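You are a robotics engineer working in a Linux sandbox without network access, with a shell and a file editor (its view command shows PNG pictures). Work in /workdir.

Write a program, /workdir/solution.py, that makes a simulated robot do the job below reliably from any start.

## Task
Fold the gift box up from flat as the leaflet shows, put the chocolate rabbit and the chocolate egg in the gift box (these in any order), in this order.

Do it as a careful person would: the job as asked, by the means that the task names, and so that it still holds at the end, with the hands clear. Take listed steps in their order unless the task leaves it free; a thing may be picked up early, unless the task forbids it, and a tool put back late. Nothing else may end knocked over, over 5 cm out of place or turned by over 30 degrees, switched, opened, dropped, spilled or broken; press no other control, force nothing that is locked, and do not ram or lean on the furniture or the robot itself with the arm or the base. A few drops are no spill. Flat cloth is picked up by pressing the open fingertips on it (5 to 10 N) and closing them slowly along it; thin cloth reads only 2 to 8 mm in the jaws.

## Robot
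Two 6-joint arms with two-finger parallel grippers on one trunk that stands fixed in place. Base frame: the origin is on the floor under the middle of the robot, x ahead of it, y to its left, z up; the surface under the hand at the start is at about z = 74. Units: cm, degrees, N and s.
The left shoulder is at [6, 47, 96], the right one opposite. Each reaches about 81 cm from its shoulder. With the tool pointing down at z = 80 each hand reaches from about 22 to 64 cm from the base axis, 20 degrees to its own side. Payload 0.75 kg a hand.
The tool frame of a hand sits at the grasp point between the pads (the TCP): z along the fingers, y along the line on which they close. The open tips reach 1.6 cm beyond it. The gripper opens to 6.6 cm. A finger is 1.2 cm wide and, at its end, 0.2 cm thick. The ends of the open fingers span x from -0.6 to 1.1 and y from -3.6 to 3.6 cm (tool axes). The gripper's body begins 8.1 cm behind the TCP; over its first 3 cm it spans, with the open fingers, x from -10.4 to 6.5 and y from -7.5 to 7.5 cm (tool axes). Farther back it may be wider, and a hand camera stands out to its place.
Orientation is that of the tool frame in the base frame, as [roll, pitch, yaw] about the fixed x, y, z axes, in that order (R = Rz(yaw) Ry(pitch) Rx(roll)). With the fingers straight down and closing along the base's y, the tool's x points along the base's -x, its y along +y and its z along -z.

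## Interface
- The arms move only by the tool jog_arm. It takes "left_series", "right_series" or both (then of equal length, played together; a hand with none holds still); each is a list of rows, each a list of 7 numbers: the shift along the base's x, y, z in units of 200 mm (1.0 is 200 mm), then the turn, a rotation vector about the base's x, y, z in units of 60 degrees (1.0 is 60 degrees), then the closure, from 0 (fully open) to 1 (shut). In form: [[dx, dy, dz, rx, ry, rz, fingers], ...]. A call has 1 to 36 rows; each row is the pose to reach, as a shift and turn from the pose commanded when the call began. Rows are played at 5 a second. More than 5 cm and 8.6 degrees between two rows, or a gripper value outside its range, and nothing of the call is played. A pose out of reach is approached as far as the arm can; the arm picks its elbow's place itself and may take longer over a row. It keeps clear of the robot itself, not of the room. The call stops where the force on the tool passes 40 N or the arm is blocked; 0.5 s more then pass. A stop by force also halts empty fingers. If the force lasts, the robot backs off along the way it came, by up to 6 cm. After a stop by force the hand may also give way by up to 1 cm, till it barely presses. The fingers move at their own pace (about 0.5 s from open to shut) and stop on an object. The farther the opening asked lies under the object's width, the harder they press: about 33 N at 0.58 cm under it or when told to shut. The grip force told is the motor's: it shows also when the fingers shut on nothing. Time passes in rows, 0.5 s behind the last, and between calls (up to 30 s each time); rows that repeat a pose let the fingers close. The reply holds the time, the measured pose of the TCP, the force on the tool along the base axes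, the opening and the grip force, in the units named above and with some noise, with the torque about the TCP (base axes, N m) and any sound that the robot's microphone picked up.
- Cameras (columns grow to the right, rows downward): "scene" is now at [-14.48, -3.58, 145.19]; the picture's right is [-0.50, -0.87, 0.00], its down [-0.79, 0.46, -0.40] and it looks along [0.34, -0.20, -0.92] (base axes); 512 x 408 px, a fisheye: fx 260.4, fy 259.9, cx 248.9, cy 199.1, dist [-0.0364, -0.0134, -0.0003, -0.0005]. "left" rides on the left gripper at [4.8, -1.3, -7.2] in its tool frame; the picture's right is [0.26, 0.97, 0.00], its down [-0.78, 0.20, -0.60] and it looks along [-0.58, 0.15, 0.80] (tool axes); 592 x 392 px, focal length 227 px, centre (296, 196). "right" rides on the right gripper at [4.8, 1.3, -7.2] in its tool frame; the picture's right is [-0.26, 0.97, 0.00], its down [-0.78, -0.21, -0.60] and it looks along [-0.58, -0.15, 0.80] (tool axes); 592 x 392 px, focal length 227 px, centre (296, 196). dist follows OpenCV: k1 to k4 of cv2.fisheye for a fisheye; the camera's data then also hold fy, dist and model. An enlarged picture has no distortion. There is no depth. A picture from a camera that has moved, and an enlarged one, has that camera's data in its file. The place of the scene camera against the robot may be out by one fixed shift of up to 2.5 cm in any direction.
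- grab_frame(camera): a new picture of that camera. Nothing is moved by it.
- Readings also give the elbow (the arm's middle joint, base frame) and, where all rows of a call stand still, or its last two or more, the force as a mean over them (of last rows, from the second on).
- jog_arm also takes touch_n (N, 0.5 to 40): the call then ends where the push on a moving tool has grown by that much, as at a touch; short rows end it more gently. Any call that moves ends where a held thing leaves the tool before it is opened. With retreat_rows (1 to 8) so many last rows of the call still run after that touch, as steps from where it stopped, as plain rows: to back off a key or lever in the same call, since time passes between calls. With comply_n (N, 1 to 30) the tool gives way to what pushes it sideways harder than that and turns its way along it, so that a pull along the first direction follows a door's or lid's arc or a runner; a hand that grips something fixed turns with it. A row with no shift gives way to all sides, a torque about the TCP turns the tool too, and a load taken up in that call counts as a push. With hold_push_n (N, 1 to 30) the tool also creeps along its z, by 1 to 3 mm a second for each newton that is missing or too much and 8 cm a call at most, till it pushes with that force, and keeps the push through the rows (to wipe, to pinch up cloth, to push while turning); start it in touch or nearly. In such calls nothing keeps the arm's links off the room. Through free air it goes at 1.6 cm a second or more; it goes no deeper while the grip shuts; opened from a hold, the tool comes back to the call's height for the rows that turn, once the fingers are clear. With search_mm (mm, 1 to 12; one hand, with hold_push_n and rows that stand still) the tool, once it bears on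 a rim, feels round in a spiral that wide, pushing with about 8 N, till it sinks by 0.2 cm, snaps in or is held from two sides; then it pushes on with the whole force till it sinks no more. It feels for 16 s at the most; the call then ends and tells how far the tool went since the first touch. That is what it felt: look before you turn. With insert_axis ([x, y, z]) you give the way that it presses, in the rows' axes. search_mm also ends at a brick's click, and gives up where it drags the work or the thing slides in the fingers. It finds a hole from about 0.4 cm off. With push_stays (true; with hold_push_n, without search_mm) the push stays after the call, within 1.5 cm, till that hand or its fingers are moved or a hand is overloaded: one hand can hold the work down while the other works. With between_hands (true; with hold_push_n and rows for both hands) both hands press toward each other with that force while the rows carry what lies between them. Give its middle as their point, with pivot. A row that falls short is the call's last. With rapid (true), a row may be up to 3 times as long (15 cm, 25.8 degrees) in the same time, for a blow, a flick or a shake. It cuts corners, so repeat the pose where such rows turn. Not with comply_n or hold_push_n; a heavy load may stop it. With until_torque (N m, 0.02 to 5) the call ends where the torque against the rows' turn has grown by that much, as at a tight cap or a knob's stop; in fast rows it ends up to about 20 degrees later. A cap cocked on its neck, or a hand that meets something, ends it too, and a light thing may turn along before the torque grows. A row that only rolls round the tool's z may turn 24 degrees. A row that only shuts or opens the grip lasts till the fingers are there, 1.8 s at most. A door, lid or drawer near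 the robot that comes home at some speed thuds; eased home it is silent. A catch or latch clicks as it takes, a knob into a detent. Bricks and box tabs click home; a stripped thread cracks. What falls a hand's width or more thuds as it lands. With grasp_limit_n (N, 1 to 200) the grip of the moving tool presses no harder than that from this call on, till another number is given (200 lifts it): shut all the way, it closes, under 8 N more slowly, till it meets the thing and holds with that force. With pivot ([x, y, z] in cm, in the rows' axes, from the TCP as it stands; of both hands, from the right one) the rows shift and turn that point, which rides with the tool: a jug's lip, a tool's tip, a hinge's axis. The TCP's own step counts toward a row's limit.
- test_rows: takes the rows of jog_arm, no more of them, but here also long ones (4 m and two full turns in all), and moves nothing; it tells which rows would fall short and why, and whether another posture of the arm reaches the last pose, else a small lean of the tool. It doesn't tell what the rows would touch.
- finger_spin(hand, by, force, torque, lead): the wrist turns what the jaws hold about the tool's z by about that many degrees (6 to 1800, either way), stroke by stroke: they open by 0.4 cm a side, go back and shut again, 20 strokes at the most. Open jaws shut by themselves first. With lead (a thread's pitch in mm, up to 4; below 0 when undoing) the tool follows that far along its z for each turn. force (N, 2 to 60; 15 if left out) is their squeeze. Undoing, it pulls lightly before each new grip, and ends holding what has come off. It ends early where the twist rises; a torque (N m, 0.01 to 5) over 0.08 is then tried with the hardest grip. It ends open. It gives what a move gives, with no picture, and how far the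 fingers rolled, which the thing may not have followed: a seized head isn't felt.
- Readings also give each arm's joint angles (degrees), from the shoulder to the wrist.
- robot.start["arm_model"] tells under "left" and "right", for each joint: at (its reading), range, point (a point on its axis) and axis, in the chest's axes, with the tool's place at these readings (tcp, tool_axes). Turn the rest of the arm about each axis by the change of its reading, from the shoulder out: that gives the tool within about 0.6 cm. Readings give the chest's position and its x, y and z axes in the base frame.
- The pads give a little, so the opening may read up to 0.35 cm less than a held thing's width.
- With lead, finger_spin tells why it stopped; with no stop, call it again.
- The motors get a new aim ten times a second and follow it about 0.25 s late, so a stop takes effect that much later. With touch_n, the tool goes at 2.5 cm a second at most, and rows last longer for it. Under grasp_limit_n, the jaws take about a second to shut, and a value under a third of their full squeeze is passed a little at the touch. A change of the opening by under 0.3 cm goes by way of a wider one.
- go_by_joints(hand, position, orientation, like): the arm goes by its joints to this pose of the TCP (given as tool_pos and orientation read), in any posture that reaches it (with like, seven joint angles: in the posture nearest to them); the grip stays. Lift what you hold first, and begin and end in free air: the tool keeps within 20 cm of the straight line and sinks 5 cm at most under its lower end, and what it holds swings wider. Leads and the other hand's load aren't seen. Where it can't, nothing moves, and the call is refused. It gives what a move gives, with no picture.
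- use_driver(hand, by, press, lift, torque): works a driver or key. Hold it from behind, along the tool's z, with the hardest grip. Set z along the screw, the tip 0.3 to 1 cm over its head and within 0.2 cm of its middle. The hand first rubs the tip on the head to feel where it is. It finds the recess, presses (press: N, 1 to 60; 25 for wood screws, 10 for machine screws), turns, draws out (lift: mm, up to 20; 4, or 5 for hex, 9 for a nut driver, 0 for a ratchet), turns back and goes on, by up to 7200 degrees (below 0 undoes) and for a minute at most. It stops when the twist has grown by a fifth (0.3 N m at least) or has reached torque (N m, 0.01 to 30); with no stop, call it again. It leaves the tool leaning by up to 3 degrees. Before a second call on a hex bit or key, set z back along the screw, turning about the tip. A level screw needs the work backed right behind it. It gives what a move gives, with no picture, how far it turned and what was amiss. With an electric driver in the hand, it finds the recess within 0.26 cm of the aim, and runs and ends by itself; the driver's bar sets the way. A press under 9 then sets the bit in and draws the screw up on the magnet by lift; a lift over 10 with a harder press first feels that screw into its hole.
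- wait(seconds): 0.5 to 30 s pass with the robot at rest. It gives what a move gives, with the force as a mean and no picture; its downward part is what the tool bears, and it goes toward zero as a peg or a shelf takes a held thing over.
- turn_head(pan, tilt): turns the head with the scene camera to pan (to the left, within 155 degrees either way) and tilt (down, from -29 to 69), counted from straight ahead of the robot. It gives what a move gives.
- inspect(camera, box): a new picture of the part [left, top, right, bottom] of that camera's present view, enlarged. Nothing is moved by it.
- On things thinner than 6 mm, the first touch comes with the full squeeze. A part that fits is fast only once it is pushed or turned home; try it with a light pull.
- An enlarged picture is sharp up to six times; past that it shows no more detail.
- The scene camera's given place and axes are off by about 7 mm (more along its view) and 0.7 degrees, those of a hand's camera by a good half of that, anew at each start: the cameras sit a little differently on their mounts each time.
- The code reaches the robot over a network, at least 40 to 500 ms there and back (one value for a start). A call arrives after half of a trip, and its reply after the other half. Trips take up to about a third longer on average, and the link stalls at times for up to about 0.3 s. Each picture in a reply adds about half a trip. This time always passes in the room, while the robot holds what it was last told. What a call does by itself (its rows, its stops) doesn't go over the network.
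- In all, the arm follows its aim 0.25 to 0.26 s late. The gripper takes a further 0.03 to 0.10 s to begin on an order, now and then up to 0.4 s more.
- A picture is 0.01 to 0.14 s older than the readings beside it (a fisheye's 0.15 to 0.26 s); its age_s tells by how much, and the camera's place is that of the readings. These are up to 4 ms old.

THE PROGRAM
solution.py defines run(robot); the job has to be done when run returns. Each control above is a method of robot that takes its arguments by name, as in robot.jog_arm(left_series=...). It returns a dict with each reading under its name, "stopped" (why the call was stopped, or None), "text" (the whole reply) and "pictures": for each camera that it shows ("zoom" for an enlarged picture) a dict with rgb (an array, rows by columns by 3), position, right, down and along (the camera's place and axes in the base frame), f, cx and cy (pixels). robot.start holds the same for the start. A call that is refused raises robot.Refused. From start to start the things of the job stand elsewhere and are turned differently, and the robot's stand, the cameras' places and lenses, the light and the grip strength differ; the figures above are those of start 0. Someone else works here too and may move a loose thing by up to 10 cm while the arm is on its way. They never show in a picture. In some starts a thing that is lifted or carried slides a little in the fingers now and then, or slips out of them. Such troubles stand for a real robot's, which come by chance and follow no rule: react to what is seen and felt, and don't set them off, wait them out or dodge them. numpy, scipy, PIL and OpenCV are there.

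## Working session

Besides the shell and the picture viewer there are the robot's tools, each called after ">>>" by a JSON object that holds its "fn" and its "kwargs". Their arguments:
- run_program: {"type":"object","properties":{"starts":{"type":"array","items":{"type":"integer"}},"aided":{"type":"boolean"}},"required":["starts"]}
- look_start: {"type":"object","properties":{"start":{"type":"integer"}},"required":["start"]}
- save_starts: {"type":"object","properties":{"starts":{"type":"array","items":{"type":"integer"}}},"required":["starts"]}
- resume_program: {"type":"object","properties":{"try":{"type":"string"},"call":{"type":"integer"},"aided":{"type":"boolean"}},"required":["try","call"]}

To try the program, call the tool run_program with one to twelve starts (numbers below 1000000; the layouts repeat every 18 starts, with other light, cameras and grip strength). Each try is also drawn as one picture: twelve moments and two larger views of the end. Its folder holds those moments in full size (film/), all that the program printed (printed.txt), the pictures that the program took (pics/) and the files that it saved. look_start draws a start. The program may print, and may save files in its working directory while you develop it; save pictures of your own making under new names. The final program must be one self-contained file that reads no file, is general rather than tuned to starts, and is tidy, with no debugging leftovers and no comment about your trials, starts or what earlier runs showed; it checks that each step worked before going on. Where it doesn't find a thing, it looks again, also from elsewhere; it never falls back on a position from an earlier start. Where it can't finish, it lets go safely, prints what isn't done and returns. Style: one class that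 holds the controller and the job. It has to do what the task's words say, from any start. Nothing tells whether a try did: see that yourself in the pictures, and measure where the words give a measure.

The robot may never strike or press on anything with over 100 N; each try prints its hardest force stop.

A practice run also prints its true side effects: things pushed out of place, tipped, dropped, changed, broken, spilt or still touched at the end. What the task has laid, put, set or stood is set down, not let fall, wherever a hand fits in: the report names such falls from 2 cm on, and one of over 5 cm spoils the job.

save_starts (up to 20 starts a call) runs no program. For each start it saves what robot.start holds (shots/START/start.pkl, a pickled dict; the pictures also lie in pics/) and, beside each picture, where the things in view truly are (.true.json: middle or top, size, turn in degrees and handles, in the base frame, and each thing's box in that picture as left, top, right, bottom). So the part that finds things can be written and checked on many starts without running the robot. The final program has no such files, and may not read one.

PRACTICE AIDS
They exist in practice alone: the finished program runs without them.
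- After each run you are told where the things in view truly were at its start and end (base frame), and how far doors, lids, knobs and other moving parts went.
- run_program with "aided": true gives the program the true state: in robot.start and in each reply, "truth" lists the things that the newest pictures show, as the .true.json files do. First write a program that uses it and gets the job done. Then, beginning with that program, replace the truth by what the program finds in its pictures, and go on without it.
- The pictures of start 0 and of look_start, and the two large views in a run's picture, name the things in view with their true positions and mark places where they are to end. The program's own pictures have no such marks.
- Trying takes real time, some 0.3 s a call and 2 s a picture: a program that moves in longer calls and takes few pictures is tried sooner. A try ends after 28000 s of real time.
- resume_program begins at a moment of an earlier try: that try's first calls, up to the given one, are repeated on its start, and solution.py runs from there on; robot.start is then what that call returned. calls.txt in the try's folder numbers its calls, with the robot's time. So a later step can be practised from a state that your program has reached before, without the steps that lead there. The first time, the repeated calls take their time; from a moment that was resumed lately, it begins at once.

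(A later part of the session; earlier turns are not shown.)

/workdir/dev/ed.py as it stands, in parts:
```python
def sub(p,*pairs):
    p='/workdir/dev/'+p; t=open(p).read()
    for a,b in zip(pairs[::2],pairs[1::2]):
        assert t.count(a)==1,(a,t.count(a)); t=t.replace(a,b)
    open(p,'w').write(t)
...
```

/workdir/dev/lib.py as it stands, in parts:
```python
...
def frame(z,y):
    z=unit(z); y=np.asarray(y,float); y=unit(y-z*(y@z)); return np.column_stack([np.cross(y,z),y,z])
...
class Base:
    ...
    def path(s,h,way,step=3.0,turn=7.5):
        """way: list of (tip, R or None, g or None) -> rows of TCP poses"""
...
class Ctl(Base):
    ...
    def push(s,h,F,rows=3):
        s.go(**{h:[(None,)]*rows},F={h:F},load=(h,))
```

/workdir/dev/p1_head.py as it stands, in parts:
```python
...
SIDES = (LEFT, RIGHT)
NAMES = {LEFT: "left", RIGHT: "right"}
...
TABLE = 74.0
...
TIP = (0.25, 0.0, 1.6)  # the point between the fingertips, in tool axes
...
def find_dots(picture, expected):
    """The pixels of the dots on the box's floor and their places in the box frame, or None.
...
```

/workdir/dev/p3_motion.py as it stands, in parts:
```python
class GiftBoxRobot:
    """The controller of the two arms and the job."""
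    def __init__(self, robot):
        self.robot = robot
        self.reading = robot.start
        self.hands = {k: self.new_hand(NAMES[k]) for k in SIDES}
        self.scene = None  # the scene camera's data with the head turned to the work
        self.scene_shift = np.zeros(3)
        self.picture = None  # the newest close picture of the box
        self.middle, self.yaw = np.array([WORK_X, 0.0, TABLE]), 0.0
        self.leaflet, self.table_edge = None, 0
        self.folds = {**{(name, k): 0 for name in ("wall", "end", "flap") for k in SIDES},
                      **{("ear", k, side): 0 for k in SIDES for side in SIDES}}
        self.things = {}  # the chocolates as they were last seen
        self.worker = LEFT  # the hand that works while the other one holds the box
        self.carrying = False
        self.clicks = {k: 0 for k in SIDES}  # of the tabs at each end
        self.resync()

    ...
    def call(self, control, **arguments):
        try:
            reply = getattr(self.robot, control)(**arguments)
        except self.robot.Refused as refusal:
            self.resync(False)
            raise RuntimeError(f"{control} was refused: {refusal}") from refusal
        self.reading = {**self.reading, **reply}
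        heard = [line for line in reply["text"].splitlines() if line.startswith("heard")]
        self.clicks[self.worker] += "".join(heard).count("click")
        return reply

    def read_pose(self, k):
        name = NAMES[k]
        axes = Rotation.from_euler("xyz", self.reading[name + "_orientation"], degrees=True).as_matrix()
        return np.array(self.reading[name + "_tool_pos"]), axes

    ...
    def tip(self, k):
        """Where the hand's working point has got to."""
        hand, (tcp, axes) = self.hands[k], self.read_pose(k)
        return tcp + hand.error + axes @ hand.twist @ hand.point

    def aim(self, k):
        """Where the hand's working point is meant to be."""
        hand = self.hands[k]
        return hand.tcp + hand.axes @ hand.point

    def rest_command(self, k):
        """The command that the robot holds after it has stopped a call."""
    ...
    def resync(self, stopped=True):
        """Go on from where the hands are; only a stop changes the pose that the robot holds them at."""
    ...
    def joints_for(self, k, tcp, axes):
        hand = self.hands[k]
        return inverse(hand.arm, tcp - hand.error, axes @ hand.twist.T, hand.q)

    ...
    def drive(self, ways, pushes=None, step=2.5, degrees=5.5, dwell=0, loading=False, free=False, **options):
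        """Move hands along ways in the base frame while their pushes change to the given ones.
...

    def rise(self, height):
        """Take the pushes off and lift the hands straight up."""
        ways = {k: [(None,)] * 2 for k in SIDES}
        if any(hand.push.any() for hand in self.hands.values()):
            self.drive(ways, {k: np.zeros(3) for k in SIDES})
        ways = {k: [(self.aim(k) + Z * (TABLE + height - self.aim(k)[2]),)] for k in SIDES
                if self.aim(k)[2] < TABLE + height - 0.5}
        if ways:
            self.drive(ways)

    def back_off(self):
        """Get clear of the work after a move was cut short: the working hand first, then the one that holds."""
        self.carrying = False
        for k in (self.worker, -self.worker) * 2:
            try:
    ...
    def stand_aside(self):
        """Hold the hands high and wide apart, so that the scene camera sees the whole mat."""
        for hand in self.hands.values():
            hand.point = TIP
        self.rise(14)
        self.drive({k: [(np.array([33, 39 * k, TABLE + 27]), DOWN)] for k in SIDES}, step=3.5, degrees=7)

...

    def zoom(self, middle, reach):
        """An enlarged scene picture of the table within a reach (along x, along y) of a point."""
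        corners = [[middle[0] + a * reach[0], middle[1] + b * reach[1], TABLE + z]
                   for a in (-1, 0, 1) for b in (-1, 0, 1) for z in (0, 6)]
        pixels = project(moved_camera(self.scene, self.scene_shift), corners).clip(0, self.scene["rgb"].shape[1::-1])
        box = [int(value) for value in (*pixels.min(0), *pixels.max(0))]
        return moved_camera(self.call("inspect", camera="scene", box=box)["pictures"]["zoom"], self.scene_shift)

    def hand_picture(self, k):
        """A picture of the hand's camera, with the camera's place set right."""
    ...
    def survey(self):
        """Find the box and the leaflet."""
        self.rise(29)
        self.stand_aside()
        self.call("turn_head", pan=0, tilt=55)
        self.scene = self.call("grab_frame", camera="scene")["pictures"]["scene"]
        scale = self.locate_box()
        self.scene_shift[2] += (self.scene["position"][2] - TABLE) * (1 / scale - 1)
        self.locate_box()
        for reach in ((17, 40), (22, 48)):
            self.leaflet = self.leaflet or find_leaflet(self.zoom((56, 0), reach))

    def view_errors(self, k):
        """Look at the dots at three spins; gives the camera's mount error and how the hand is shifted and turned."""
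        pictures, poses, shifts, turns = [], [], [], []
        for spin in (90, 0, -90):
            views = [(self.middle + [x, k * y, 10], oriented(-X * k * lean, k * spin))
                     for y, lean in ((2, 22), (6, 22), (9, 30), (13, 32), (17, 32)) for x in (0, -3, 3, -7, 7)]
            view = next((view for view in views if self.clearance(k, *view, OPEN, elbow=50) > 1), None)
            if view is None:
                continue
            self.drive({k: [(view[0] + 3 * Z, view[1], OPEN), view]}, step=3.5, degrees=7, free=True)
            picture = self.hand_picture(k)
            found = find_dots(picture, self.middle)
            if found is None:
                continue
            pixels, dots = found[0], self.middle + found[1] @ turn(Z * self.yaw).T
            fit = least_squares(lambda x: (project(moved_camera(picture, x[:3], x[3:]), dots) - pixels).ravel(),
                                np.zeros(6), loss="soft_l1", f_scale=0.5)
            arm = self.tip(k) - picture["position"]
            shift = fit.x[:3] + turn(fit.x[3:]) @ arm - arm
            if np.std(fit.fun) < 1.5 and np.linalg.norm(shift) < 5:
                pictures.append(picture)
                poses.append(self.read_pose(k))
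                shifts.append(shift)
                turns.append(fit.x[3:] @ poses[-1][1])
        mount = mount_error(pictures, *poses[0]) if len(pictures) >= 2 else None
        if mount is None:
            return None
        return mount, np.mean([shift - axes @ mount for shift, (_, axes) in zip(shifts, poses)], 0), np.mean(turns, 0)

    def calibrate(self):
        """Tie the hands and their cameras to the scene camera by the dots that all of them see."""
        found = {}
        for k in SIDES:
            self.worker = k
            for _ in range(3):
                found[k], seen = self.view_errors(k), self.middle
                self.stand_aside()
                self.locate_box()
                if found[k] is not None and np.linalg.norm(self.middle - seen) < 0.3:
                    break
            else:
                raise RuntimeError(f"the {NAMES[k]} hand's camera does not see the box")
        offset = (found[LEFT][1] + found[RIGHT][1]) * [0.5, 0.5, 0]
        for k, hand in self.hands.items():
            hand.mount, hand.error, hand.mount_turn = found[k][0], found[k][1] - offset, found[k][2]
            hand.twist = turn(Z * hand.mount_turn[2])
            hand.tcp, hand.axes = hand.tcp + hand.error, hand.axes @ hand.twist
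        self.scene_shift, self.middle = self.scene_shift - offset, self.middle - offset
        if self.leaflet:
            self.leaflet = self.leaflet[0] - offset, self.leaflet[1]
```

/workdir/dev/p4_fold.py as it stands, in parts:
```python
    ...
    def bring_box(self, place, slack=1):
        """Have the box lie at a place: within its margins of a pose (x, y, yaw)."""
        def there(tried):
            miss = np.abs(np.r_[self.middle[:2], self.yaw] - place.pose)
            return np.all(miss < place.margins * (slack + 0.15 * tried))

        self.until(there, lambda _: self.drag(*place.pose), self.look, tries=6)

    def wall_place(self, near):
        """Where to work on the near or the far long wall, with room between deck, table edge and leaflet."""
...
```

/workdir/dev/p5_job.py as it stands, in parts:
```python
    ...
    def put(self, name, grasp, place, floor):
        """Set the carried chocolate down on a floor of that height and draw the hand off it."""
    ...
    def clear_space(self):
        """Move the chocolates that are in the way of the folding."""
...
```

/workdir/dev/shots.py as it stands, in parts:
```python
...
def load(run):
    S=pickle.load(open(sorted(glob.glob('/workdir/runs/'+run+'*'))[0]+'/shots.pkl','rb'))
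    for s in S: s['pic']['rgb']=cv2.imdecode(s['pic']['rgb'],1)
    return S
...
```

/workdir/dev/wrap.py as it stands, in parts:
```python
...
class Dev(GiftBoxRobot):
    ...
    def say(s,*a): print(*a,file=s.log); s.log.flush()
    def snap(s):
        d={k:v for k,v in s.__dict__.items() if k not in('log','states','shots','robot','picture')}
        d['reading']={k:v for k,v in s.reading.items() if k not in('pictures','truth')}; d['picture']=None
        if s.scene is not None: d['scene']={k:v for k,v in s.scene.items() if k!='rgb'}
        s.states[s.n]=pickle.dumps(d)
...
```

```bash
cd /workdir; cat dev/p5_job.py; cat dev/wrap.py; cat /tmp/g1.py
```

```text
    # ------------------------------------------------------------ the chocolates

    def sight(self, picture, name):
        """Note where a picture shows a chocolate on the table; gives it, or None."""
        for thing in find_chocolates(picture, self.middle):
            if thing.name == name and self.leaflet_gap([[*thing.place, TABLE]]) > 1:
                self.things[name] = thing
                return thing
        return None

    def find(self, name):
        """Look for a chocolate where it last was, then all over the mat, then through the hands' cameras."""
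        self.stand_aside()
        views = [(self.things[name].place, (13, 13))] if name in self.things else []
        for middle, reach in views + [((42, y), (24, 26)) for y in (25, -25, 0)]:
            if self.sight(self.zoom(middle, reach), name):
                return self.things[name]
        for k in SIDES:
            for x, y in ((36, 38), (40, 22), (40, 6), (30, 6)):
                view = np.array([x, k * y, TABLE + 16]), oriented(-X * k * RESTING[1], 0), OPEN
                if self.clearance(k, *view) < 1:
                    continue
                self.drive({k: [view]}, step=3.5)
                if self.sight(self.hand_picture(k), name):
                    self.stand_aside()
                    return self.things[name]
            self.stand_aside()
        raise RuntimeError(f"the {name} is nowhere to be seen")

    def obstacles(self, name):
        """Balls on the edges of the box and in the other chocolate."""
        edges = np.vstack([np.linspace(corners, np.roll(corners, 1, 0), 12).reshape(-1, 3)
                           for _, corners in panels(self.folds)])
        edges = self.middle + edges[edges[:, 2] > 1.5] @ turn(Z * self.yaw).T
        others = [placed_balls(thing)[0] for other, thing in self.things.items() if other != name]
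        return np.vstack([np.c_[edges, np.full(len(edges), CARD / 2)], *others])

    def plan_grasp(self, thing, place, yaw, elbow):
        """How to take a chocolate to a place, gripped along a yaw there (if any), with room and the least lean."""
        balls, grip = placed_balls(thing)
        around, head = self.obstacles(thing.name), balls[balls[:, 2] > grip[2] + 3]
        hover = np.r_[grip[:2], max((balls[:, 2] + balls[:, 3]).max() + 3, TABLE + 8.5)]
        near_side = 1 if thing.place[1] + place[1] > 2 * self.middle[1] else -1
        turns = [0] if yaw is None else (yaw - thing.yaw) % 180 - np.array([0, 180])
        best = None
        for lean in (0, 10, 20, 30):
            for k, heading, spin in product(SIDES, range(0, 360 if lean else 1, 30),
                                            (thing.yaw + 90) % 180 - np.array([0, 180])):
                axes = oriented(turn(Z * (spin + heading)) @ X * lean, spin)
                uneven = OPEN / 2 * abs(axes[2, 1])  # how much lower one fingertip is than their middle
                point = np.r_[grip[:2], TABLE + 1.2 + uneven]
                tips = axes @ np.subtract(TIP, PADS)
                room = min(self.clearance(k, point + tips, axes, OPEN, around),
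                           self.clearance(k, hover + tips + 1.5 * Z, axes, OPEN, elbow=elbow),
                           hand_gap(point - axes @ PADS, axes, 5, head) + 1)
                for angle in turns if room > -1 else ():
                    if max(abs(spin), abs(spin + angle)) > 155:
                        continue
                    there = self.clearance(k, np.r_[place, point[2] + CARD] + turn(Z * angle) @ tips,
                                           turn(Z * angle) @ axes, 5.6, around)
                    score = (min(room, there + 0.5, 1) - lean / 30 - uneven - (abs(spin) + abs(angle)) / 900
                             + 0.3 * k * near_side)
                    if min(room, there) > -1 and (best is None or score > best.score):
                        best = SimpleNamespace(k=k, hover=hover, point=point, axes=axes, turn=angle, score=score)
            if best and best.score > 0.95 - lean / 30:
                break
        return best

    def pick(self, name, place, yaw):
        """Grip a chocolate, after a close look from above it; gives the grasp."""
        thing = self.things[name]
        for _ in range(4):
            grasp = self.plan_grasp(thing, place, yaw, 38) or self.plan_grasp(thing, place, yaw, 20)
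            if grasp is None:
                raise RuntimeError(f"no hand has room to take the {name}")
            k = self.worker = grasp.k
            self.hands[k].point = PADS
            turning = [np.clip(grasp.hover[0], 32, 42), grasp.hover[1], TABLE + 18]
            self.drive({k: [(turning, grasp.axes, OPEN), (grasp.hover + 1.5 * Z,), (grasp.hover,)]},
                       step=3.5, degrees=7, free=True)
            seen = self.sight(self.hand_picture(k), name)
            if seen and np.linalg.norm(seen.place - thing.place) < 2 and abs(sin(seen.yaw - thing.yaw)) < sin(25):
                break
            self.stand_aside()
            thing = seen or self.find(name)
        else:
            raise RuntimeError(f"the {name} is not where it seemed to be")
        change = (seen.yaw - thing.yaw + 90) % 180 - 90
        grasp.axes, grasp.turn = turn(Z * change) @ grasp.axes, grasp.turn - change
        grasp.point[:2] = seen.place
        self.drive({k: [(np.r_[seen.place, grasp.hover[2] - 1.5], grasp.axes)]}, step=1, free=True)
        gaps = [np.linalg.norm(now.place - seen.place) for now in find_chocolates(self.hand_picture(k), self.middle)
                if now.name == name]
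        if min(gaps, default=0) > 2:
            raise RuntimeError(f"the {name} has moved")
        self.grip(name, grasp)
        return grasp

    def grip(self, name, grasp):
        """Shut the fingers on a chocolate with their tips grazing the table: higher up, it is squeezed out."""
        k = grasp.k
        self.drive({k: [(grasp.point + 1.2 * Z,)]}, step=1.2, free=True)
        if self.tip(k)[2] > grasp.point[2] + 2:
            raise RuntimeError(f"the fingers do not get down beside the {name}")
        self.graze(k, grasp.point)
        self.set_jaws(k, 0, rows=10, grasp_limit_n=GENTLE)
        self.drive({k: [(self.aim(k) + 0.3 * Z,)]}, {k: np.zeros(3)}, step=0.15, dwell=4)
        grasp.width = self.width(k)
        if grasp.width < 3.5:
            raise RuntimeError(f"the fingers have missed the {name}")

    def carry(self, name, grasp, place):
        """Carry a gripped chocolate to above a place: low over the table, and higher only over what is in the way."""
        k, around = grasp.k, self.obstacles(name)
        line = np.linspace(grasp.point[:2], place, int(np.linalg.norm(place - grasp.point[:2]) / 2) + 2)
        apart = np.linalg.norm(line[:, None] - around[:, :2], axis=2) - around[:, 3]
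        lifts = 1.5 + (around[:, 2] + around[:, 3] - TABLE - 2 * (apart - 6).clip(0)).max(1, initial=0)
        roomy = [x > DECK + 12 and self.leaflet_gap([[x + 12, y, TABLE + 10]]) > 0 for x, y in line[1:-1]]
        parts = np.cumsum([0, *roomy, 1]) / (sum(roomy) + 1)
        self.carrying = True
        self.drive({k: [(grasp.point + lifts[0] * Z,)]}, step=1, dwell=5)
        if self.width(k) < grasp.width - 0.25:
            self.graze(k, grasp.point)
            raise RuntimeError(f"the {name} is slipping out of the fingers")
        self.drive({k: [(np.r_[point, grasp.point[2] + lift], turn(Z * grasp.turn * part) @ grasp.axes)
                        for point, lift, part in zip(line, lifts, parts)]}, free=True)

    def put(self, name, grasp, place, floor):
        """Set the carried chocolate down on a floor of that height and draw the hand off it."""
        k, point = grasp.k, np.r_[place, grasp.point[2] + floor]
        self.drive({k: [(np.r_[place, self.aim(k)[2]],), (point + Z,)]}, step=1.2, free=True)
        if self.width(k) < 3.5:
            raise RuntimeError(f"the {name} has slipped out of the fingers")
        self.graze(k, point)
        self.carrying = False
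        self.set_jaws(k, min(OPEN, self.width(k) + 1.4), rows=6)
        self.things[name].place = place
        self.drive({k: [(point + 10 * Z,)]}, {k: [np.zeros(3)]}, step=1.5, grasp_limit_n=200)

    def in_the_way(self, name, place):
        """Whether a chocolate at a place would be touched as the blank is brought in and folded."""
        margin, work = ((4.5, (18, 28)), (9, (24, 36)))[name == "rabbit"]
        for part in np.linspace(0, 1, 5):
            middle = self.middle[:2] + part * ([WORK_X, WORK_Y] - self.middle[:2])
            own = np.abs((place - middle) @ turn(Z * self.yaw * (1 - part))[:2, :2])
            if np.linalg.norm((own - [HALF_WIDTH + WALL, FLAP_EDGE]).clip(0)) < margin:
                return True
        return bool(np.all(np.abs(place - [WORK_X - 1.5, WORK_Y - 2]) < work))

    def park(self, name):
        """Stand a chocolate at the nearest place that is out of the way."""
        thing, other = self.find(name), self.obstacles(name)[:, :2]
        places = [place for place in map(np.array, product(np.arange(36.0, 47, 2), np.arange(-46.0, 47)))
                  if not any(self.in_the_way(name, place + [0, y]) for y in (-2.5, 2.5))
                  and np.linalg.norm(other - place, axis=1).min(initial=np.inf) > 10]
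        if not places:
            raise RuntimeError(f"there is no place for the {name} to wait")
        place = min(places, key=lambda place: np.linalg.norm(place - thing.place))
        grasp = self.pick(name, place, None)
        self.carry(name, grasp, place)
        self.put(name, grasp, place, 0)

    def in_the_box(self, name):
        return bool(np.all(np.abs(self.own(LEFT, np.r_[self.things[name].place, TABLE])[:2]) < (4.3, 6.8)))

    def stow(self, name):
        """Set a chocolate into the end of the box that is farther from the other one."""
        def berth():
            return self.spot(end, 0, 4 - overhang, 0)[:2]

        other = next(thing for other, thing in self.things.items() if other != name)
        end, overhang = max(SIDES, key=lambda k: np.linalg.norm(self.spot(k, 0, 4, 0)[:2] - other.place)), 0
        grasp, yaw = self.pick(name, berth(), self.yaw), self.yaw
        balls, grip = placed_balls(self.things[name])
        along = (balls[:, :3] - grip) @ turn(Z * grasp.turn).T @ self.own_axes(end)[:, 1]
        overhang = ((along + balls[:, 3]).max() + (along - balls[:, 3]).min()) / 2
        self.glance()
        self.carry(name, grasp, berth())
        if self.glance():
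            self.drive({grasp.k: [(np.r_[berth(), self.aim(grasp.k)[2]],
                                   turn(Z * (self.yaw - yaw)) @ self.hands[grasp.k].axes)]}, free=True)
        self.put(name, grasp, berth(), CARD)

    # ------------------------------------------------------------ the job

    def until(self, done, step, look, tries=4):
        """Repeat a step until a look shows that it has worked; done and step are told how often it was tried."""
        for tried in range(tries + 1):
            if done(tried):
                return
            if tried == tries:
                raise RuntimeError(f"it did not work in {tries} tries")
            try:
                step(tried)
            except RuntimeError as trouble:
                print(f"trying again: {trouble}")
                self.back_off()
            look()

    def look(self):
        """Measure where the box lies and how its panels stand."""
        self.stand_by()
        self.locate_box()
        near_wall = self.folds["wall", RIGHT]
        self.folds = measure_folds(self.picture, self.middle, self.yaw, self.folds)
        if self.middle[0] < 34 and near_wall < 36:  # the deck hides its edge
            self.folds["wall", RIGHT] = near_wall

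    def clear_space(self):
        """Move the chocolates that are in the way of the folding."""
        picture = self.zoom((42, 0), (20, 44))
        for name in CHOCOLATES:
            self.sight(picture, name)
            if self.in_the_way(name, self.things[name].place):
                self.until(lambda _: not self.in_the_way(name, self.things[name].place),
                           lambda _: self.park(name), lambda: self.find(name))
                self.stand_by()
                self.locate_box()

    def fold(self, angle, wanted, place, *steps):
        """Bring the box to a place and fold on it until a picture shows the wanted angle, or nearly so on repeats."""
        def attempt(tried):
            self.clear_space()
            self.bring_box(place, 1 if tried < 2 else 0.55)
            for step in steps:
                step()

        self.until(lambda tried: angle() >= wanted * (1 - 0.03 * tried), attempt, self.look, tries=5)

    def fold_walls(self):
        far, near = self.wall_place(False), self.wall_place(True)
        self.fold(lambda: self.folds["wall", RIGHT], 8, far,
                  lambda: self.crease(LEFT), self.look, lambda: self.bring_box(near))
        self.fold(lambda: self.folds["wall", LEFT], 7, near, lambda: self.crease(RIGHT))
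        self.fold(lambda: self.folds["wall", RIGHT], 86, near, lambda: self.raise_wall(RIGHT))
        self.fold(lambda: self.folds["wall", LEFT], 86, far, lambda: self.raise_wall(LEFT))

    def fold_corners(self):
        def ears(k):
            return min(self.folds["ear", k, side] for side in SIDES)

        place = self.end_place(1.2, 1.7, 4)
        for k in SIDES:
            self.fold(lambda: ears(k), 15, place, lambda: self.fold_ears(k, 30))
            self.fold(lambda: self.folds["flap", k], 25, place, lambda: self.bend_flap(k))
        for k in SIDES:
            self.fold(lambda: ears(k), 60, place, lambda: self.fold_ears(k, 90))
        self.fold(lambda: min(self.folds["wall", k] for k in SIDES), 82, self.end_place(2.5, 4, 9),
                  lambda: self.right_walls(RIGHT))

    def fold_end(self, k):
        def roll():
            self.line_up(k, UPRIGHT)
            self.hold(-k, 0, 3.3)
            if self.folds["end", k] < 12:
                self.lift_end(k)
            self.roll_end(k)
            self.latch(k)

        def latched_angle():
            return self.folds["end", k] if self.clicks[k] and self.folds["flap", k] >= 100 else 0

        place = self.end_place(2.5, 4, 9)
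        self.fold(lambda: self.folds["flap", k], 70, place, lambda: self.curl_flap(k))
        self.fold(latched_angle, 75, place, roll)

    def put_in(self, name):
        def look():
            self.find(name)
            self.spot_box(self.middle)

        look()
        self.until(lambda _: self.in_the_box(name), lambda _: self.stow(name), look, tries=6)

    def find_all(self):
        for name in CHOCOLATES:
            self.find(name)
        self.table_edge = find_table_edge(self.zoom((30, 0), (12, 44)))
        self.locate_box()

    def job(self):
        steps = [("find the box", self.survey),
                 ("set the hands by the box", self.calibrate),
                 ("find the chocolates", self.find_all),
                 ("raise the long walls", self.fold_walls),
                 ("fold the ears in", self.fold_corners),
                 ("fold and latch the left end", lambda: self.fold_end(LEFT)),
                 ("fold and latch the right end", lambda: self.fold_end(RIGHT)),
                 ("put the egg into the box", lambda: self.put_in("egg")),
                 ("put the rabbit into the box", lambda: self.put_in("rabbit"))]
        for _ in range(3):
            try:
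                while steps:
                    steps[0][1]()
                    steps.pop(0)
                print("Done: the box is folded and latched, and both chocolates are in it.")
                return
            except RuntimeError as trouble:
                print(f"Could not {steps[0][0]}: {trouble}.")
                self.back_off()
        print(f"Not done: {'; '.join(what for what, _ in steps)}.")


import pickle, glob, traceback, time
np.set_printoptions(precision=1, suppress=True, linewidth=200)
def hands_gap(a,b):
    if np.linalg.norm(a[0]-b[0])>40: return 20.
    def boxes(o):
        w=o/2; B=[(-2.6,2.6,-7.6,7.6,-11.5,-7.0),(-10.6,-2.6,-2.3,2.3,-13,-8),(2.6,6.5,-2.6,2.6,-8.8,-5.8),(-2.8,2.8,-3,3,-22,-11)]
        for z0,z1,a,t in((-7,-3,1.7,2.8),(-3,-0.7,1.3,1.9),(-0.7,1.6,0.9,1.0)): B+=[(-a,a,w,w+t,z0,z1),(-a,a,-w-t,-w,z0,z1)]
        return np.array(B).reshape(-1,3,2)
    best=99
    for u,v in((a,b),(b,a)):
        Q=((hand_shape(u[2])@u[1].T+u[0]-v[0])@v[1])[:,None,:]; B=boxes(v[2])
        d=np.maximum(B[:,:,0]-Q,Q-B[:,:,1]); best=min(best,(np.linalg.norm(np.maximum(d,0),axis=2)+np.minimum(d.max(2),0)).min())
    return best
class Dev(GiftBoxRobot):
    def __init__(s,robot,resume=None):
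        d=dict(log=open('log.txt','w'),n=0,states={},shots=[],last={},tag='',truth={})
        if resume:
            run,n=resume; st=pickle.load(open(sorted(glob.glob(f'/workdir/runs/{run}*'))[0]+'/states.pkl','rb'))
            s.__dict__.update(pickle.loads(st[max(k for k in st if k<=n)])); s.__dict__.update(d); s.robot=robot; s.n=n; s.reading={**s.reading,**robot.start}
            s.states={k:v for k,v in st.items() if k<=n}
            if s.scene is not None: s.scene['rgb']=np.zeros((408,512,3),np.uint8)
        else: s.__dict__.update(d); GiftBoxRobot.__init__(s,robot)
    def say(s,*a): print(*a,file=s.log); s.log.flush()
    def snap(s):
        d={k:v for k,v in s.__dict__.items() if k not in('log','states','shots','robot','picture')}
        d['reading']={k:v for k,v in s.reading.items() if k not in('pictures','truth')}; d['picture']=None
        if s.scene is not None: d['scene']={k:v for k,v in s.scene.items() if k!='rgb'}
        s.states[s.n]=pickle.dumps(d)
    def save(s):
        pickle.dump(s.states,open('states.pkl','wb')); pickle.dump(s.shots,open('shots.pkl','wb'))
    def call(s,c,**a):
        s.n+=1; r=GiftBoxRobot.call(s,c,**a)
        for t in r.get('truth',[]): s.truth[t['name']]=t
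        if r['stopped']: s.say('   STOP',r['stopped'][:150])
        for l in r['text'].split('\n'):
            if 'short' in l or l.startswith('heard'): s.say('   ',l[:170])
        return r
    def keep(s,p,kind):
        q=dict(p); q['rgb']=cv2.imencode('.png',p['rgb'])[1]
        s.shots.append(dict(n=s.n,tag=s.tag,kind=kind,pic=q,truth=dict(s.truth),middle=s.middle,yaw=s.yaw,poses={k:s.read_pose(k) for k in SIDES})); s.snap(); return p
    def zoom(s,m,r): return s.keep(GiftBoxRobot.zoom(s,m,r),'zoom')
    def hand_picture(s,k): return s.keep(GiftBoxRobot.hand_picture(s,k),NAMES[k])
    def changes(s):
        o=''
        for n,t in sorted(s.truth.items()):
            if 'now' in t and n.startswith('gift'):
                if abs(t['now']-s.last.get(n,0))>1.5: o+=' '+''.join(w[0] for w in n.split()[2:]).upper()+f"={t['now']:.0f}"; s.last[n]=t['now']
            elif n in('gift box','chocolate rabbit','chocolate egg'):
                v=np.r_[t['centre'],t['yaw']/8,t['tilt']/8]
                if np.abs(v-s.last.get(n,0)).max()>0.25: o+=f" {n.split()[1]}={t['centre']}{t['yaw']:.0f},{t['tilt']}"; s.last[n]=v
        return o
    def play(s,series,**o):
        if len(series)==2 or True:
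            n=len(next(iter(series.values()))); P={k:series.get(k,[(*s.hands[k].sent,s.hands[k].opening)]*n) for k in SIDES}
            g=min(hands_gap(P[1][i],P[-1][i]) for i in range(0,n,2))
            if g<-0.1: s.say('   gap %.1f'%g)
        GiftBoxRobot.play(s,series,**o)
    def drive(s,ways,*a,**o):
        try: GiftBoxRobot.drive(s,ways,*a,**o)
        finally:
            t=f'#{s.n}'
            for k in ways: t+=f" {NAMES[k][0]}{s.own(k,s.tip(k))} e{(s.tip(k)-s.aim(k))@s.own_axes(k)} F{np.linalg.norm(s.reading[NAMES[k]+'_wrist_force']):.0f} w{s.width(k):.1f}"
            s.say(t+s.changes()); s.snap()
    def glance(s):
        m=s.middle; far=GiftBoxRobot.glance(s); t=s.truth.get('gift box'); s.snap()
        s.say(f'#{s.n} glance',*(('none',) if m is s.middle else (s.middle[:2]-m[:2],)),*(('err',s.middle[:2]-t['centre'][:2]) if t else ()),'FAR' if far else ''); return far
    def look(s):
        GiftBoxRobot.look(s); s.say('   folds',' '.join(f'{n[0][0]}{v}' for n,v in s.folds.items())); s.snap()
    def sight(s,p,name):
        t=GiftBoxRobot.sight(s,p,name); T=s.truth.get('chocolate '+name)
        s.say(f'#{s.n} {name}',*((f'r{t.rest}',t.place,f'y{t.yaw%360:.0f} m{t.misfit:.2f}') if t else ('unseen',)),*(('true',T['centre'][:2],T['yaw']) if T else ())); s.snap(); return t
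    def plan_grasp(s,*a):
        g=GiftBoxRobot.plan_grasp(s,*a); s.say('   grasp',*((g.k,tilt_and_spin(g.axes)[0][:2],'spin %.0f'%tilt_and_spin(g.axes)[1],'turn %.0f score %.1f'%(g.turn,g.score)) if g else ('none',))); return g
    def locate_box(s):
        r=GiftBoxRobot.locate_box(s); t=s.truth.get('gift box'); s.snap()
        s.say(f'#{s.n} look',s.middle[:2],'%.1f scale %.3f'%(s.yaw,r),*(('err',s.middle[:2]-t['centre'][:2],'%.1f'%((s.yaw-t['yaw'])%180-90)) if t else ()),s.changes()); return r
def traced(name):
    f=getattr(GiftBoxRobot,name)
    def g(s,*a,**k):
        b=[x for x in a if isinstance(x,(str,int,list,tuple))]; s.tag=f'{name}{b}'; s.say(f'== {s.tag} #{s.n}'); s.snap()
        try: return f(s,*a,**k)
        except RuntimeError as e: s.say('ERR',name,e); raise
        finally: s.save()
    setattr(Dev,name,g)
for name in 'survey calibrate drag crease raise_wall loosen_flap bend_flap fold_ears right_walls curl_flap lift_end brace_walls roll_end latch seat pick put park stow back_off'.split():
    if hasattr(GiftBoxRobot,name): traced(name)

def resumed(robot,*cands):
    def far(c):
        st=pickle.load(open(sorted(glob.glob(f'/workdir/runs/{c[0]}*'))[0]+'/states.pkl','rb')); r=pickle.loads(st[max(k for k in st if k<=c[1])])['reading']
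        return abs(r['clock']-robot.start['clock'])/20+sum(np.abs(np.subtract(r[n+'_tool_pos'],robot.start[n+'_tool_pos'])).sum() for n in('left','right'))
    c=min(cands,key=far); print(c,round(far(c),1)); return Dev(robot,resume=c)
import sys; sys.path.insert(0,'/workdir/dev')
exec(''.join(open('/workdir/dev/'+f).read() for f in ['p1_head.py','p2_see.py','p3_motion.py','p4_fold.py','p5_job.py','wrap.py']))
class R: 
    start=pickle.load(open('/workdir/shots/8/start.pkl','rb'))
import os; os.chdir('/tmp')
s=Dev(R); s.middle=np.array([35.5,1,74]); s.yaw=0
def pose(k,place,att,op,point):
    ax=s.facing(k,*att); return (s.spot(k,*place)-ax@np.array(point),ax,op)
```

>>> {"fn": "save_starts", "kwargs": {"starts": [130,125,126,127,128,129,133,136,137,139,1000,1001,1002,1003,1004,1005,1006,1007,1008,1009]}}

```text
shots/130: start.pkl, pics/000_scene.true.json, pics/000_right.true.json, pics/000_left.true.json
shots/125: start.pkl, pics/000_scene.true.json, pics/000_right.true.json, pics/000_left.true.json
shots/126: start.pkl, pics/000_scene.true.json, pics/000_right.true.json, pics/000_left.true.json
shots/127: start.pkl, pics/000_scene.true.json, pics/000_right.true.json, pics/000_left.true.json
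shots/128: start.pkl, pics/000_scene.true.json, pics/000_right.true.json, pics/000_left.true.json
shots/129: start.pkl, pics/000_scene.true.json, pics/000_right.true.json, pics/000_left.true.json
shots/133: start.pkl, pics/000_scene.true.json, pics/000_right.true.json, pics/000_left.true.json
shots/136: start.pkl, pics/000_scene.true.json, pics/000_right.true.json, pics/000_left.true.json
shots/137: start.pkl, pics/000_scene.true.json, pics/000_right.true.json, pics/000_left.true.json
shots/139: start.pkl, pics/000_scene.true.json, pics/000_right.true.json, pics/000_left.true.json
shots/1000: start.pkl, pics/000_scene.true.json, pics/000_right.true.json, pics/000_left.true.json
shots/1001: start.pkl, pics/000_scene.true.json, pics/000_right.true.json, pics/000_left.true.json
shots/1002: start.pkl, pics/000_scene.true.json, pics/000_right.true.json, pics/000_left.true.json
shots/1003: start.pkl, pics/000_scene.true.json, pics/000_right.true.json, pics/000_left.true.json
shots/1004: start.pkl, pics/000_scene.true.json, pics/000_right.true.json, pics/000_left.true.json
shots/1005: start.pkl, pics/000_scene.true.json, pics/000_right.true.json, pics/000_left.true.json
shots/1006: start.pkl, pics/000_scene.true.json, pics/000_right.true.json, pics/000_left.true.json
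shots/1007: start.pkl, pics/000_scene.true.json, pics/000_right.true.json, pics/000_left.true.json
shots/1008: start.pkl, pics/000_scene.true.json, pics/000_right.true.json, pics/000_left.true.json
shots/1009: start.pkl, pics/000_scene.true.json, pics/000_right.true.json, pics/000_left.true.json
```

```bash
cd /workdir; ls shots | tr '\n' ' '; cat dev/ed.py; cat dev/p2_see.py
```

```text
0 1 10 1000 1001 1002 1003 1004 1005 1006 1007 1008 1009 11 12 125 126 127 128 129 13 130 133 136 137 139 14 15 16 17 18 19 2 20 21 22 23 24 25 26 27 28 29 3 30 31 32 33 34 35 36 37 38 39 4 40 41 42 43 44 45 46 47 48 49 5 50 51 52 53 6 7 8 9 def sub(p,*pairs):
    p='/workdir/dev/'+p; t=open(p).read()
    for a,b in zip(pairs[::2],pairs[1::2]):
        assert t.count(a)==1,(a,t.count(a)); t=t.replace(a,b)
    open(p,'w').write(t)
def put(p,name,text):
    """replace a method or function by name (text includes its def line)"""
    import re
    p='/workdir/dev/'+p; t=open(p).read(); m=re.search(r'^( *)def '+name+r'\(',t,re.M); ind=m.group(1)
    e=re.search(r'\n\n+(?= {0,%d}[^ \n])'%len(ind),t[m.start():]); end=m.start()+e.start() if e else len(t.rstrip())
    open(p,'w').write(t[:m.start()]+text.strip('\n')+t[end:])


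# ---------------------------------------------------------------- the folds

def panels(folds):
    """The corners of the blank's panels in the box frame, each with the number of its shade, from back to front.

    The folds are named ("wall", k), ("ear", k, side), ("end", k) and ("flap", k) in the hands' own coordinates.
    """
    def sheet(shade, k, origin, across, along, outline):
        return shade, (origin + np.array(outline) @ [across, along] + Z * CARD / 2) * [k, k, 1]

    def rectangle(shade, k, origin, across, along, length, half):
        return sheet(shade, k, origin, across, along, [(0, -half), (length, -half), (length, half), (0, half)])

    low, high = [rectangle(1, 1, -HALF_WIDTH * X, X, Y, 2 * HALF_WIDTH, HALF_LENGTH)], []
    for k in SIDES:
        end, flap = folds["end", k], folds["end", k] + folds["flap", k]
        up = Y * cos(end) + Z * sin(end)
        low.append(rectangle(1 if end < 25 else 6 + k, k, HALF_LENGTH * Y, up, X, WALL, 6.35))
        (low if flap < 25 else high).append(rectangle(
            7 + k, k, HALF_LENGTH * Y + WALL * up, Y * cos(flap) + Z * sin(flap), X, 5.3, HALF_WIDTH))
    walls = {}
    for k in SIDES:
        angle, shade = folds["wall", k], 3 + k
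        up, inward = X * cos(angle) + Z * sin(angle), Z * cos(angle) - X * sin(angle)
        walls[k] = [rectangle(shade, k, HALF_WIDTH * X, up, Y, 4.7, 9)]
        for end in SIDES:
            ear = folds["ear", end, end * k]
            walls[k].append(sheet(shade, k, HALF_WIDTH * X + 9 * end * k * Y, up,
                                  Y * end * k * cos(ear) + inward * sin(ear), EAR))
    return low + walls[LEFT] + high + walls[RIGHT]


def measure_folds(picture, middle, yaw, folds):
    """The fold angles at which the panels explain a scene picture best.

    A low panel and a steep one can show alike, so a fold that is expected to be low is only searched there.
    """
    card, light = card_mask(picture), np.log(colours(picture)[1])
    card = cv2.morphologyEx(card.astype(np.uint8), cv2.MORPH_CLOSE, np.ones((3, 3))).ravel() > 0
    light, axes = light.ravel()[card], turn(Z * yaw)

    def misfit(trial):
        shades = np.zeros(picture["rgb"].shape[:2], np.uint8)
        for shade, corners in panels(trial):
            pixels = (16 * project(picture, middle + corners @ axes.T)).astype(np.int32)
            cv2.fillConvexPoly(shades, pixels, shade, shift=4)
        shades = shades.ravel()
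        inside = shades[card]
        counts, sums, squares = (np.bincount(inside, weights, 9)[1:] for weights in (None, light, light ** 2))
        spread = squares - sums ** 2 / np.maximum(counts, 1)
        return np.count_nonzero((shades > 0) != card) + 3 * spread.sum()

    for _ in range(2):
        for name in [name for name in folds if name[0] != "flap"]:
            if name[0] == "end":
                ends, most = ((20, 40, 55, 75, 90), 180) if folds[name] else ((0,), 110)
                trials = [{name: a, ("flap", name[1]): b} for a in ends for b in range(0, most + 1, 5)]
            elif name[0] == "wall":
                trials = [{name: a} for a in (range(0, 36) if folds[name] < 36 else range(36, 95, 2))]
            else:
                trials = [{name: a} for a in range(-45, 31 if folds[name] < 45 else 121, 15)]
            folds = min(({**folds, **trial} for trial in trials), key=misfit)
    return folds


# ---------------------------------------------------------------- the chocolates

def chocolate_blobs(picture):
    """The pixels of each patch that is redder than the mat, the chocolates it may be, and if mat lies around it."""
    red, green, blue = np.log(colours(picture, 0.6))
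    bluest = blue - red > np.percentile(blue - red, 70)
    redder, bluer, lighter = (layer - np.median(layer[bluest]) for layer in (red - green, blue - green, green))
    mat = (np.abs(redder) < 0.15) & (np.abs(bluer) < 0.15) & (lighter > -1.1)
    # The first test tells chocolate from wood, the second from the card whose colour it takes on in the box.
    for mask in (redder + 0.5 * bluer > 0.14, redder + 0.25 * bluer > 0.27):
        labels, _ = ndimage.label(ndimage.binary_opening(mask, iterations=2))
        for label in np.flatnonzero(np.bincount(labels.ravel())[1:] > 150) + 1:
            blob = ndimage.binary_fill_holes(labels == label)
            ray = on_level(picture, np.argwhere(blob).mean(0)[::-1], 2) - picture["position"]
            depth = ndimage.distance_transform_edt(blob) - ndimage.distance_transform_edt(~blob)
            depth *= np.linalg.norm(ray) / picture["f"]
            if depth.max() < 0.9 or np.linalg.norm(ray[:2]) > -1.5 * ray[2]:
                continue
            cores, count = ndimage.label(depth > 1.4)
            parts, on_mat = [blob], mat[(depth < 0) & (depth > -1.5)].mean() > 0.35
            if count == 2:  # perhaps both chocolates, side by side
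                nearest = cores[tuple(ndimage.distance_transform_edt(cores == 0, return_indices=True)[1])]
                parts += [blob & (nearest == core) for core in (1, 2)]
            for part in parts:
                brown = np.median(bluer[part]) < -0.24 * np.median(redder[part])
                names = ("rabbit", "egg") if brown else ("egg", "rabbit")
                yield np.argwhere(part)[:, ::-1], names if part is blob else names[:1], on_mat


def placed_balls(thing):
    """The balls that make up a chocolate where it rests, and the point to grip it by."""
    balls, rests = CHOCOLATES[thing.name]
    roll, grip = rests[thing.rest]
    points = np.vstack([balls[:, :3], grip]) @ turn(Y * roll).T @ turn(Z * (thing.yaw + 90 * bool(roll))).T
    points += np.r_[thing.place - points[-1, :2], TABLE - (points[:-1, 2] - balls[:, 3]).min()]
    return np.c_[points[:-1], balls[:, 3]], points[-1]


def fit_chocolate(picture, pixels, name):
    """The rest, place and yaw (of the line to grip along) in which a chocolate covers the given pixels best."""
    span, seen = np.ptp(pixels, axis=0).max(), on_level(picture, pixels, 2)[:, :2].mean(0)
    corner, window = pixels.min(0) - span // 2, np.zeros((2 * span + 2, 2 * span + 2), np.uint8)
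    window[tuple((pixels - corner).T[::-1])] = 1

    def drawn(rest, x):
        balls, _ = placed_balls(SimpleNamespace(name=name, rest=rest, place=x[:2], yaw=20 * x[2]))
        sizes = balls[:, 3] * picture["f"] / ((balls[:, :3] - picture["position"]) @ picture["along"]).clip(1)
        image = np.zeros_like(window)
        for centre, size in zip(16 * (project(picture, balls[:, :3]) - corner), 16 * sizes):
            cv2.circle(image, centre.astype(int).tolist(), int(size), 1, -1, shift=4)
        return image

    def misfit(x, rest):
        image = drawn(rest, x)
        return np.count_nonzero(image ^ window) / np.count_nonzero(image | window)

    starts = []
    for rest, yaw in product(range(len(CHOCOLATES[name][1])), range(0, 360, 20)):
        x = np.r_[seen, yaw / 20]
        shown = np.argwhere(drawn(rest, x))[:, ::-1] + corner
        x[:2] += seen - on_level(picture, shown, 2)[:, :2].mean(0) if len(shown) else 0
        starts.append((misfit(x, rest), rest, x))
    things = []
    for _, rest, x in sorted(starts, key=lambda start: start[0])[:4]:
        fit = minimize(misfit, x, (rest,), "Nelder-Mead",
                       options=dict(initial_simplex=x + 0.4 * np.eye(4, 3, -1), xatol=0.02, fatol=0.002))
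        things.append(SimpleNamespace(name=name, rest=rest, place=fit.x[:2], yaw=20 * fit.x[2], misfit=fit.fun))
    return min(things, key=lambda thing: thing.misfit)


def find_chocolates(picture, box):
    """The chocolates that a picture seems to show on the mat or the box, the best fit first."""
    fits, found = [], []
    for pixels, names, on_mat in chocolate_blobs(picture):
        seen = on_level(picture, pixels, 2)[:, :2]
        small, large = np.sqrt(np.linalg.eigvalsh(np.cov(seen.T)).clip(0))
        if (0.8 < small < 2.6 and large < 6.5 and np.all(np.abs(seen.mean(0) - (45, 0)) < (30, 57))
                and (on_mat or np.linalg.norm(seen.mean(0) - box[:2]) < 22)):
            for name in names:
                fits.append(fit_chocolate(picture, pixels, name))
                fits[-1].misfit += 0.06 * (name != names[0])
    for thing in sorted(fits, key=lambda thing: thing.misfit):
        if thing.misfit < 0.35 and all(np.linalg.norm(thing.place - other.place) > 3.5 for other in found):
            found.append(thing)
    return found
```

```bash
cd /workdir; cat > /tmp/st.py <<'E'
import sys; sys.path.insert(0,'/workdir/dev')
exec(''.join(open('/workdir/dev/'+f).read() for f in ['p1_head.py','p2_see.py','p3_motion.py','p4_fold.py','p5_job.py']))
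import pickle,os
np.set_printoptions(precision=1,suppress=True,linewidth=200)
for n in sorted(map(int,os.listdir('/workdir/shots'))):
    class R: start=pickle.load(open(f'/workdir/shots/{n}/start.pkl','rb'))
    s=GiftBoxRobot(R); s.play=lambda *a,**k:None
    o=f'{n} {n%18} '+' '.join(f"{s.tip(k)} {np.array(R.start[NAMES[k]+'_orientation'])}" for k in SIDES)
    try:
        s.rise(29); o+=' rise'; s.stand_aside(); o+=' aside'
    except RuntimeError as e: o+=f' {e}'
    if n>124 or 'aside' not in o: print(o)
E
python3 /tmp/st.py; ls runs | tail -12; cat runs/103*/calls.txt | head; cat runs/103*/printed.txt | head
```

```text
125 17 [ 33.7  10.1 102. ] [179.4  -0.4 179.9] [ 37.9 -17.1  97.5] [-179.5   -0.5 -180. ] rise aside
126 0 [ 33.4  11.2 101.9] [179.4  -0.3 179.9] [ 47.2 -30.2  96.2] [-179.7   -0.8 -180. ] rise aside
127 1 [ 37.1  18.9 100.5] [179.5  -0.6 180. ] [ 27.4  -9.  104.7] [-179.5   -0.3  180. ] rise aside
128 2 [ 31.   16.8 106.2] [179.5  -0.4 179.9] [ 36.8 -19.5 101.8] [-179.6   -0.5 -179.9] rise aside
129 3 [36.9 19.  95.2] [ 179.5   -0.6 -180. ] [ 28.2  -5.6 105.8] [-179.4   -0.3 -179.9] rise aside
130 4 [35.1  1.7 95.9] [179.2  -0.5 179.8] [ 31.3 -34.8 105.7] [ 180.    -0.4 -179.9] the left hand does not reach that far
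133 7 [ 36.7  19.6 102. ] [179.6  -0.5 179.9] [ 33.1 -11.8  96.9] [-179.4   -0.4  180. ] rise aside
136 10 [ 34.2   8.1 102.4] [179.3  -0.5 179.9] [ 31.  -16.6 103.3] [-179.6   -0.4  180. ] rise aside
137 11 [ 33.1  12.  101.3] [179.5  -0.4 179.9] [ 37.7 -23.4 103.5] [-179.5   -0.5  180. ] rise aside
139 13 [ 33.1  11.9 103.7] [179.4  -0.5 179.9] [ 31.  -16.7 104.8] [-179.5   -0.2 -180. ] rise aside
1000 10 [33.5 10.6 97.7] [179.4  -0.5 179.9] [ 39.2 -26.   95.5] [-179.7   -0.4 -180. ] rise aside
1001 11 [34.   8.6 95.1] [179.4  -0.4 179.9] [ 34.7 -23.  103.7] [-179.5   -0.5  180. ] rise aside
1002 12 [34.6  5.9 98.5] [179.4  -0.5 179.9] [ 33.7 -24.5 104.1] [-179.6   -0.3  179.9] rise aside
1003 13 [ 33.1  11.9 102.1] [179.4  -0.5 179.9] [ 38.8 -14.8  96.1] [-179.4   -0.5 -180. ] rise aside
1004 14 [34.2  8.3 98.6] [179.4  -0.4 179.9] [ 39.2 -27.3 102. ] [-179.6   -0.5  180. ] rise aside
1005 15 [ 33.2  11.7 103.1] [179.4  -0.4 179.9] [ 42.7 -30.7  99.2] [-179.7   -0.6 -179.9] rise aside
1006 16 [38.6 15.3 96.1] [179.5  -0.5 179.9] [ 36.4 -20.2 102.4] [-179.5   -0.5 -179.8] rise aside
1007 17 [37.4 18.3 98. ] [ 179.5   -0.4 -180. ] [ 32.4 -13.7 104.4] [-179.4   -0.3 -180. ] rise aside
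1008 0 [ 36.   67.3 104.5] [-178.8   -1.8 -179.9] [ 37.8 -22.8 100.7] [-179.5   -0.5 -179.9] rise aside
1009 1 [33.2 11.5 97.9] [179.4  -0.5 179.9] [ 37.6 -17.8  95.8] [-179.5   -0.5  180. ] rise aside
098_start112
099_start117
100_start132
100_start134
100_start135
100_start138
101_start112
101_start134
102_start112
102_start131
103_start130
103_start135
1 1.0 s jog_arm
2 4.2 s jog_arm
3 5.4 s turn_head
4 5.6 s grab_frame
5 5.8 s inspect
6 6.1 s inspect
7 6.4 s inspect
8 6.6 s inspect
9 11.3 s jog_arm
10 11.4 s grab_frame
Traceback (most recent call last):
  File "solution.py", line 1570, in run
    s.survey(); s.calibrate(); s.find_all(); s.clear_space(); s.bring_box(s.end_place(1.2,1.7,4)); s.stand_aside(); s.locate_box()
    ~~~~~~~~^^
  File "solution.py", line 1554, in g
    try: return f(s,*a,**k)
```

```bash
cd /workdir/dev; mkdir -p ../bak/dev_103; cp p[1-5]_*.py wrap.py ../bak/dev_103/; cat > /tmp/e.py <<'E'
import sys; sys.path.insert(0,'/workdir/dev')
from ed import *
put('p3_motion.py','rise','''
    def rise(self, height):
        """Take the pushes off and lift the hands straight up toward a height, as far as they reach with ease."""
        if any(hand.push.any() for hand in self.hands.values()):
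            self.drive({k: [(None,)] * 2 for k in SIDES}, {k: np.zeros(3) for k in SIDES})
        ways = {}
        for k, hand in self.hands.items():
            for lift in np.arange(TABLE + height - self.aim(k)[2], 0.5, -2):
                if self.joints_for(k, hand.tcp + (lift + 3) * Z, hand.axes)[1]:
                    ways[k] = [(self.aim(k) + lift * Z,)]
                    break
        if ways:
            self.drive(ways)
''')
sub('p3_motion.py',
'''            picture = self.hand_picture(k)
            found = find_dots(picture, self.middle)
''','''            picture, (tcp, axes) = self.frame(NAMES[k]), self.read_pose(k)
            found = find_dots(picture, self.middle)
''',
'''            arm = self.tip(k) - picture["position"]
            shift =''','''            arm = tcp + axes @ TIP - picture["position"]
            shift =''',
'''                poses.append(self.read_pose(k))
                shifts.append(shift)
                turns.append(fit.x[3:] @ poses[-1][1])''','''                poses.append((tcp, axes))
                shifts.append(shift)
                turns.append(fit.x[3:] @ axes)''',
'''    def zoom(self, middle, reach):''','''    def frame(self, camera):
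        return self.call("grab_frame", camera=camera)["pictures"][camera]

    def zoom(self, middle, reach):''',
'''        hand = self.hands[k]
        picture = self.call("grab_frame", camera=hand.name)["pictures"][hand.name]
        tcp, axes = self.read_pose(k)
''','''        hand, picture, (tcp, axes) = self.hands[k], self.frame(NAMES[k]), self.read_pose(k)
''',
'''self.scene = self.call("grab_frame", camera="scene")["pictures"]["scene"]''','''self.scene = self.frame("scene")''',
'''        self.scene_shift = np.zeros(3)
''','''        self.scene_shift = np.zeros(3)
        self.calibrated_at = np.zeros(3)
''',
'''        """Tie the hands and their cameras to the scene camera by the dots that all of them see."""
        found = {}
''','''        """Tie the hands and their cameras to the scene camera by the dots that all of them see.

        The hands' errors change with the arms' posture, so the result holds only near the place of the box.
        """
        if np.linalg.norm(self.middle - self.calibrated_at) < 6:
            return
        self.stand_aside()
        found = {}
''',
'''            hand.tcp, hand.axes = hand.tcp + hand.error, hand.axes @ hand.twist
        self.scene_shift, self.middle = self.scene_shift - offset, self.middle - offset
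''','''        self.resync(False)
        self.scene_shift = self.scene_shift - offset
        self.middle = self.calibrated_at = self.middle - offset
''')
sub('p5_job.py',
'''    def fold_walls(self):''','''    def move_in(self):
        self.clear_space()
        self.bring_box(self.wall_place(False))
        self.calibrate()

    def fold_walls(self):''',
'''                 ("raise the long walls"''','''                 ("bring the blank within reach", self.move_in),
                 ("raise the long walls"''')
sub('wrap.py',
'''    def locate_box(s):''','''    def calibrate(s):
        s.tag='calibrate'; s.say(f'== calibrate #{s.n}'); GiftBoxRobot.calibrate(s)
        for k,h in s.hands.items(): s.say('   cal',k,np.round(h.error,2).tolist(),np.round(h.mount,2).tolist(),h.mount_turn)
        s.say('   scene',np.round(s.scene_shift,2).tolist()); s.snap()
    def locate_box(s):''',
"'survey calibrate drag","'survey drag")
E
python3 /tmp/e.py; python3 /tmp/st.py | awk '{print $1,$NF}' | tr '\n' ';'; cat lg.sh lc.sh brief.py
```

```text
125 aside;126 aside;127 aside;128 aside;129 aside;130 aside;133 aside;136 aside;137 aside;139 aside;1000 aside;1001 aside;1002 aside;1003 aside;1004 aside;1005 aside;1006 aside;1007 aside;1008 aside;1009 aside;#!/bin/bash
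# lg.sh run [grep]: compact log
R=/workdir/runs/$1; [ -d $R ] || R=$(ls -d /workdir/runs/$1* | head -1); sed -e 's/\[ */[/g' -e 's/  */ /g' -e 's/ \]/]/g' -e 's/, 74.1\]/]/' $R/log.txt
#!/bin/bash
# lc.sh run from-pattern: only lines with changes
/workdir/dev/lg.sh $1 | awk "/$2/{f=1} f" | grep -vE "^#[0-9]+( [lr]\[[^]]*\] e\[[^]]*\] F[0-9]+ w[0-9.]+)+ ?$" | sed -e 's/stopped in //' -e 's/; the commanded.*//' | cut -c1-130
import sys,re,glob
# one line per step: the range and final value of each hinge that changed, stops and clicks
for R in sorted(glob.glob('/workdir/runs/'+sys.argv[1]+'*')):
    print('##',R.split('/')[-1]); out=[]; cur=None
    for l in open(R+'/log.txt'):
        l=re.sub(r'\s+',' ',l.strip()).replace('[ ','[')
        if l.startswith('=='): cur=[l[3:],{},[]]; out.append(cur); continue
        if cur is None: continue
        for k,v in re.findall(r'\b([A-Z]{2,3})=(-?\d+)',l): cur[1].setdefault(k,[]).append(int(v))
        if re.match(r'STOP|ERR|gap|heard|cal|A,C|note',l): cur[2].append(l[:110].replace('heard','').replace('stopped in ',''))
        m=re.search(r'(rabbit|egg)=\S+ \S+ \S+',l)
        if m: cur[1][m.group(1)]=m.group(0)
        m=re.search(r'look.*err (\[.*?\] \S+)',l)
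        if m: cur[1]['err']='e'+m.group(1)
    for n,d,x in out:
        print(n,*[v if isinstance(v,str) else f"{k}={str(max(v))+'>' if max(v)>v[-1]+3 else ''}{v[-1]}" for k,v in d.items()],*dict.fromkeys(x))
```

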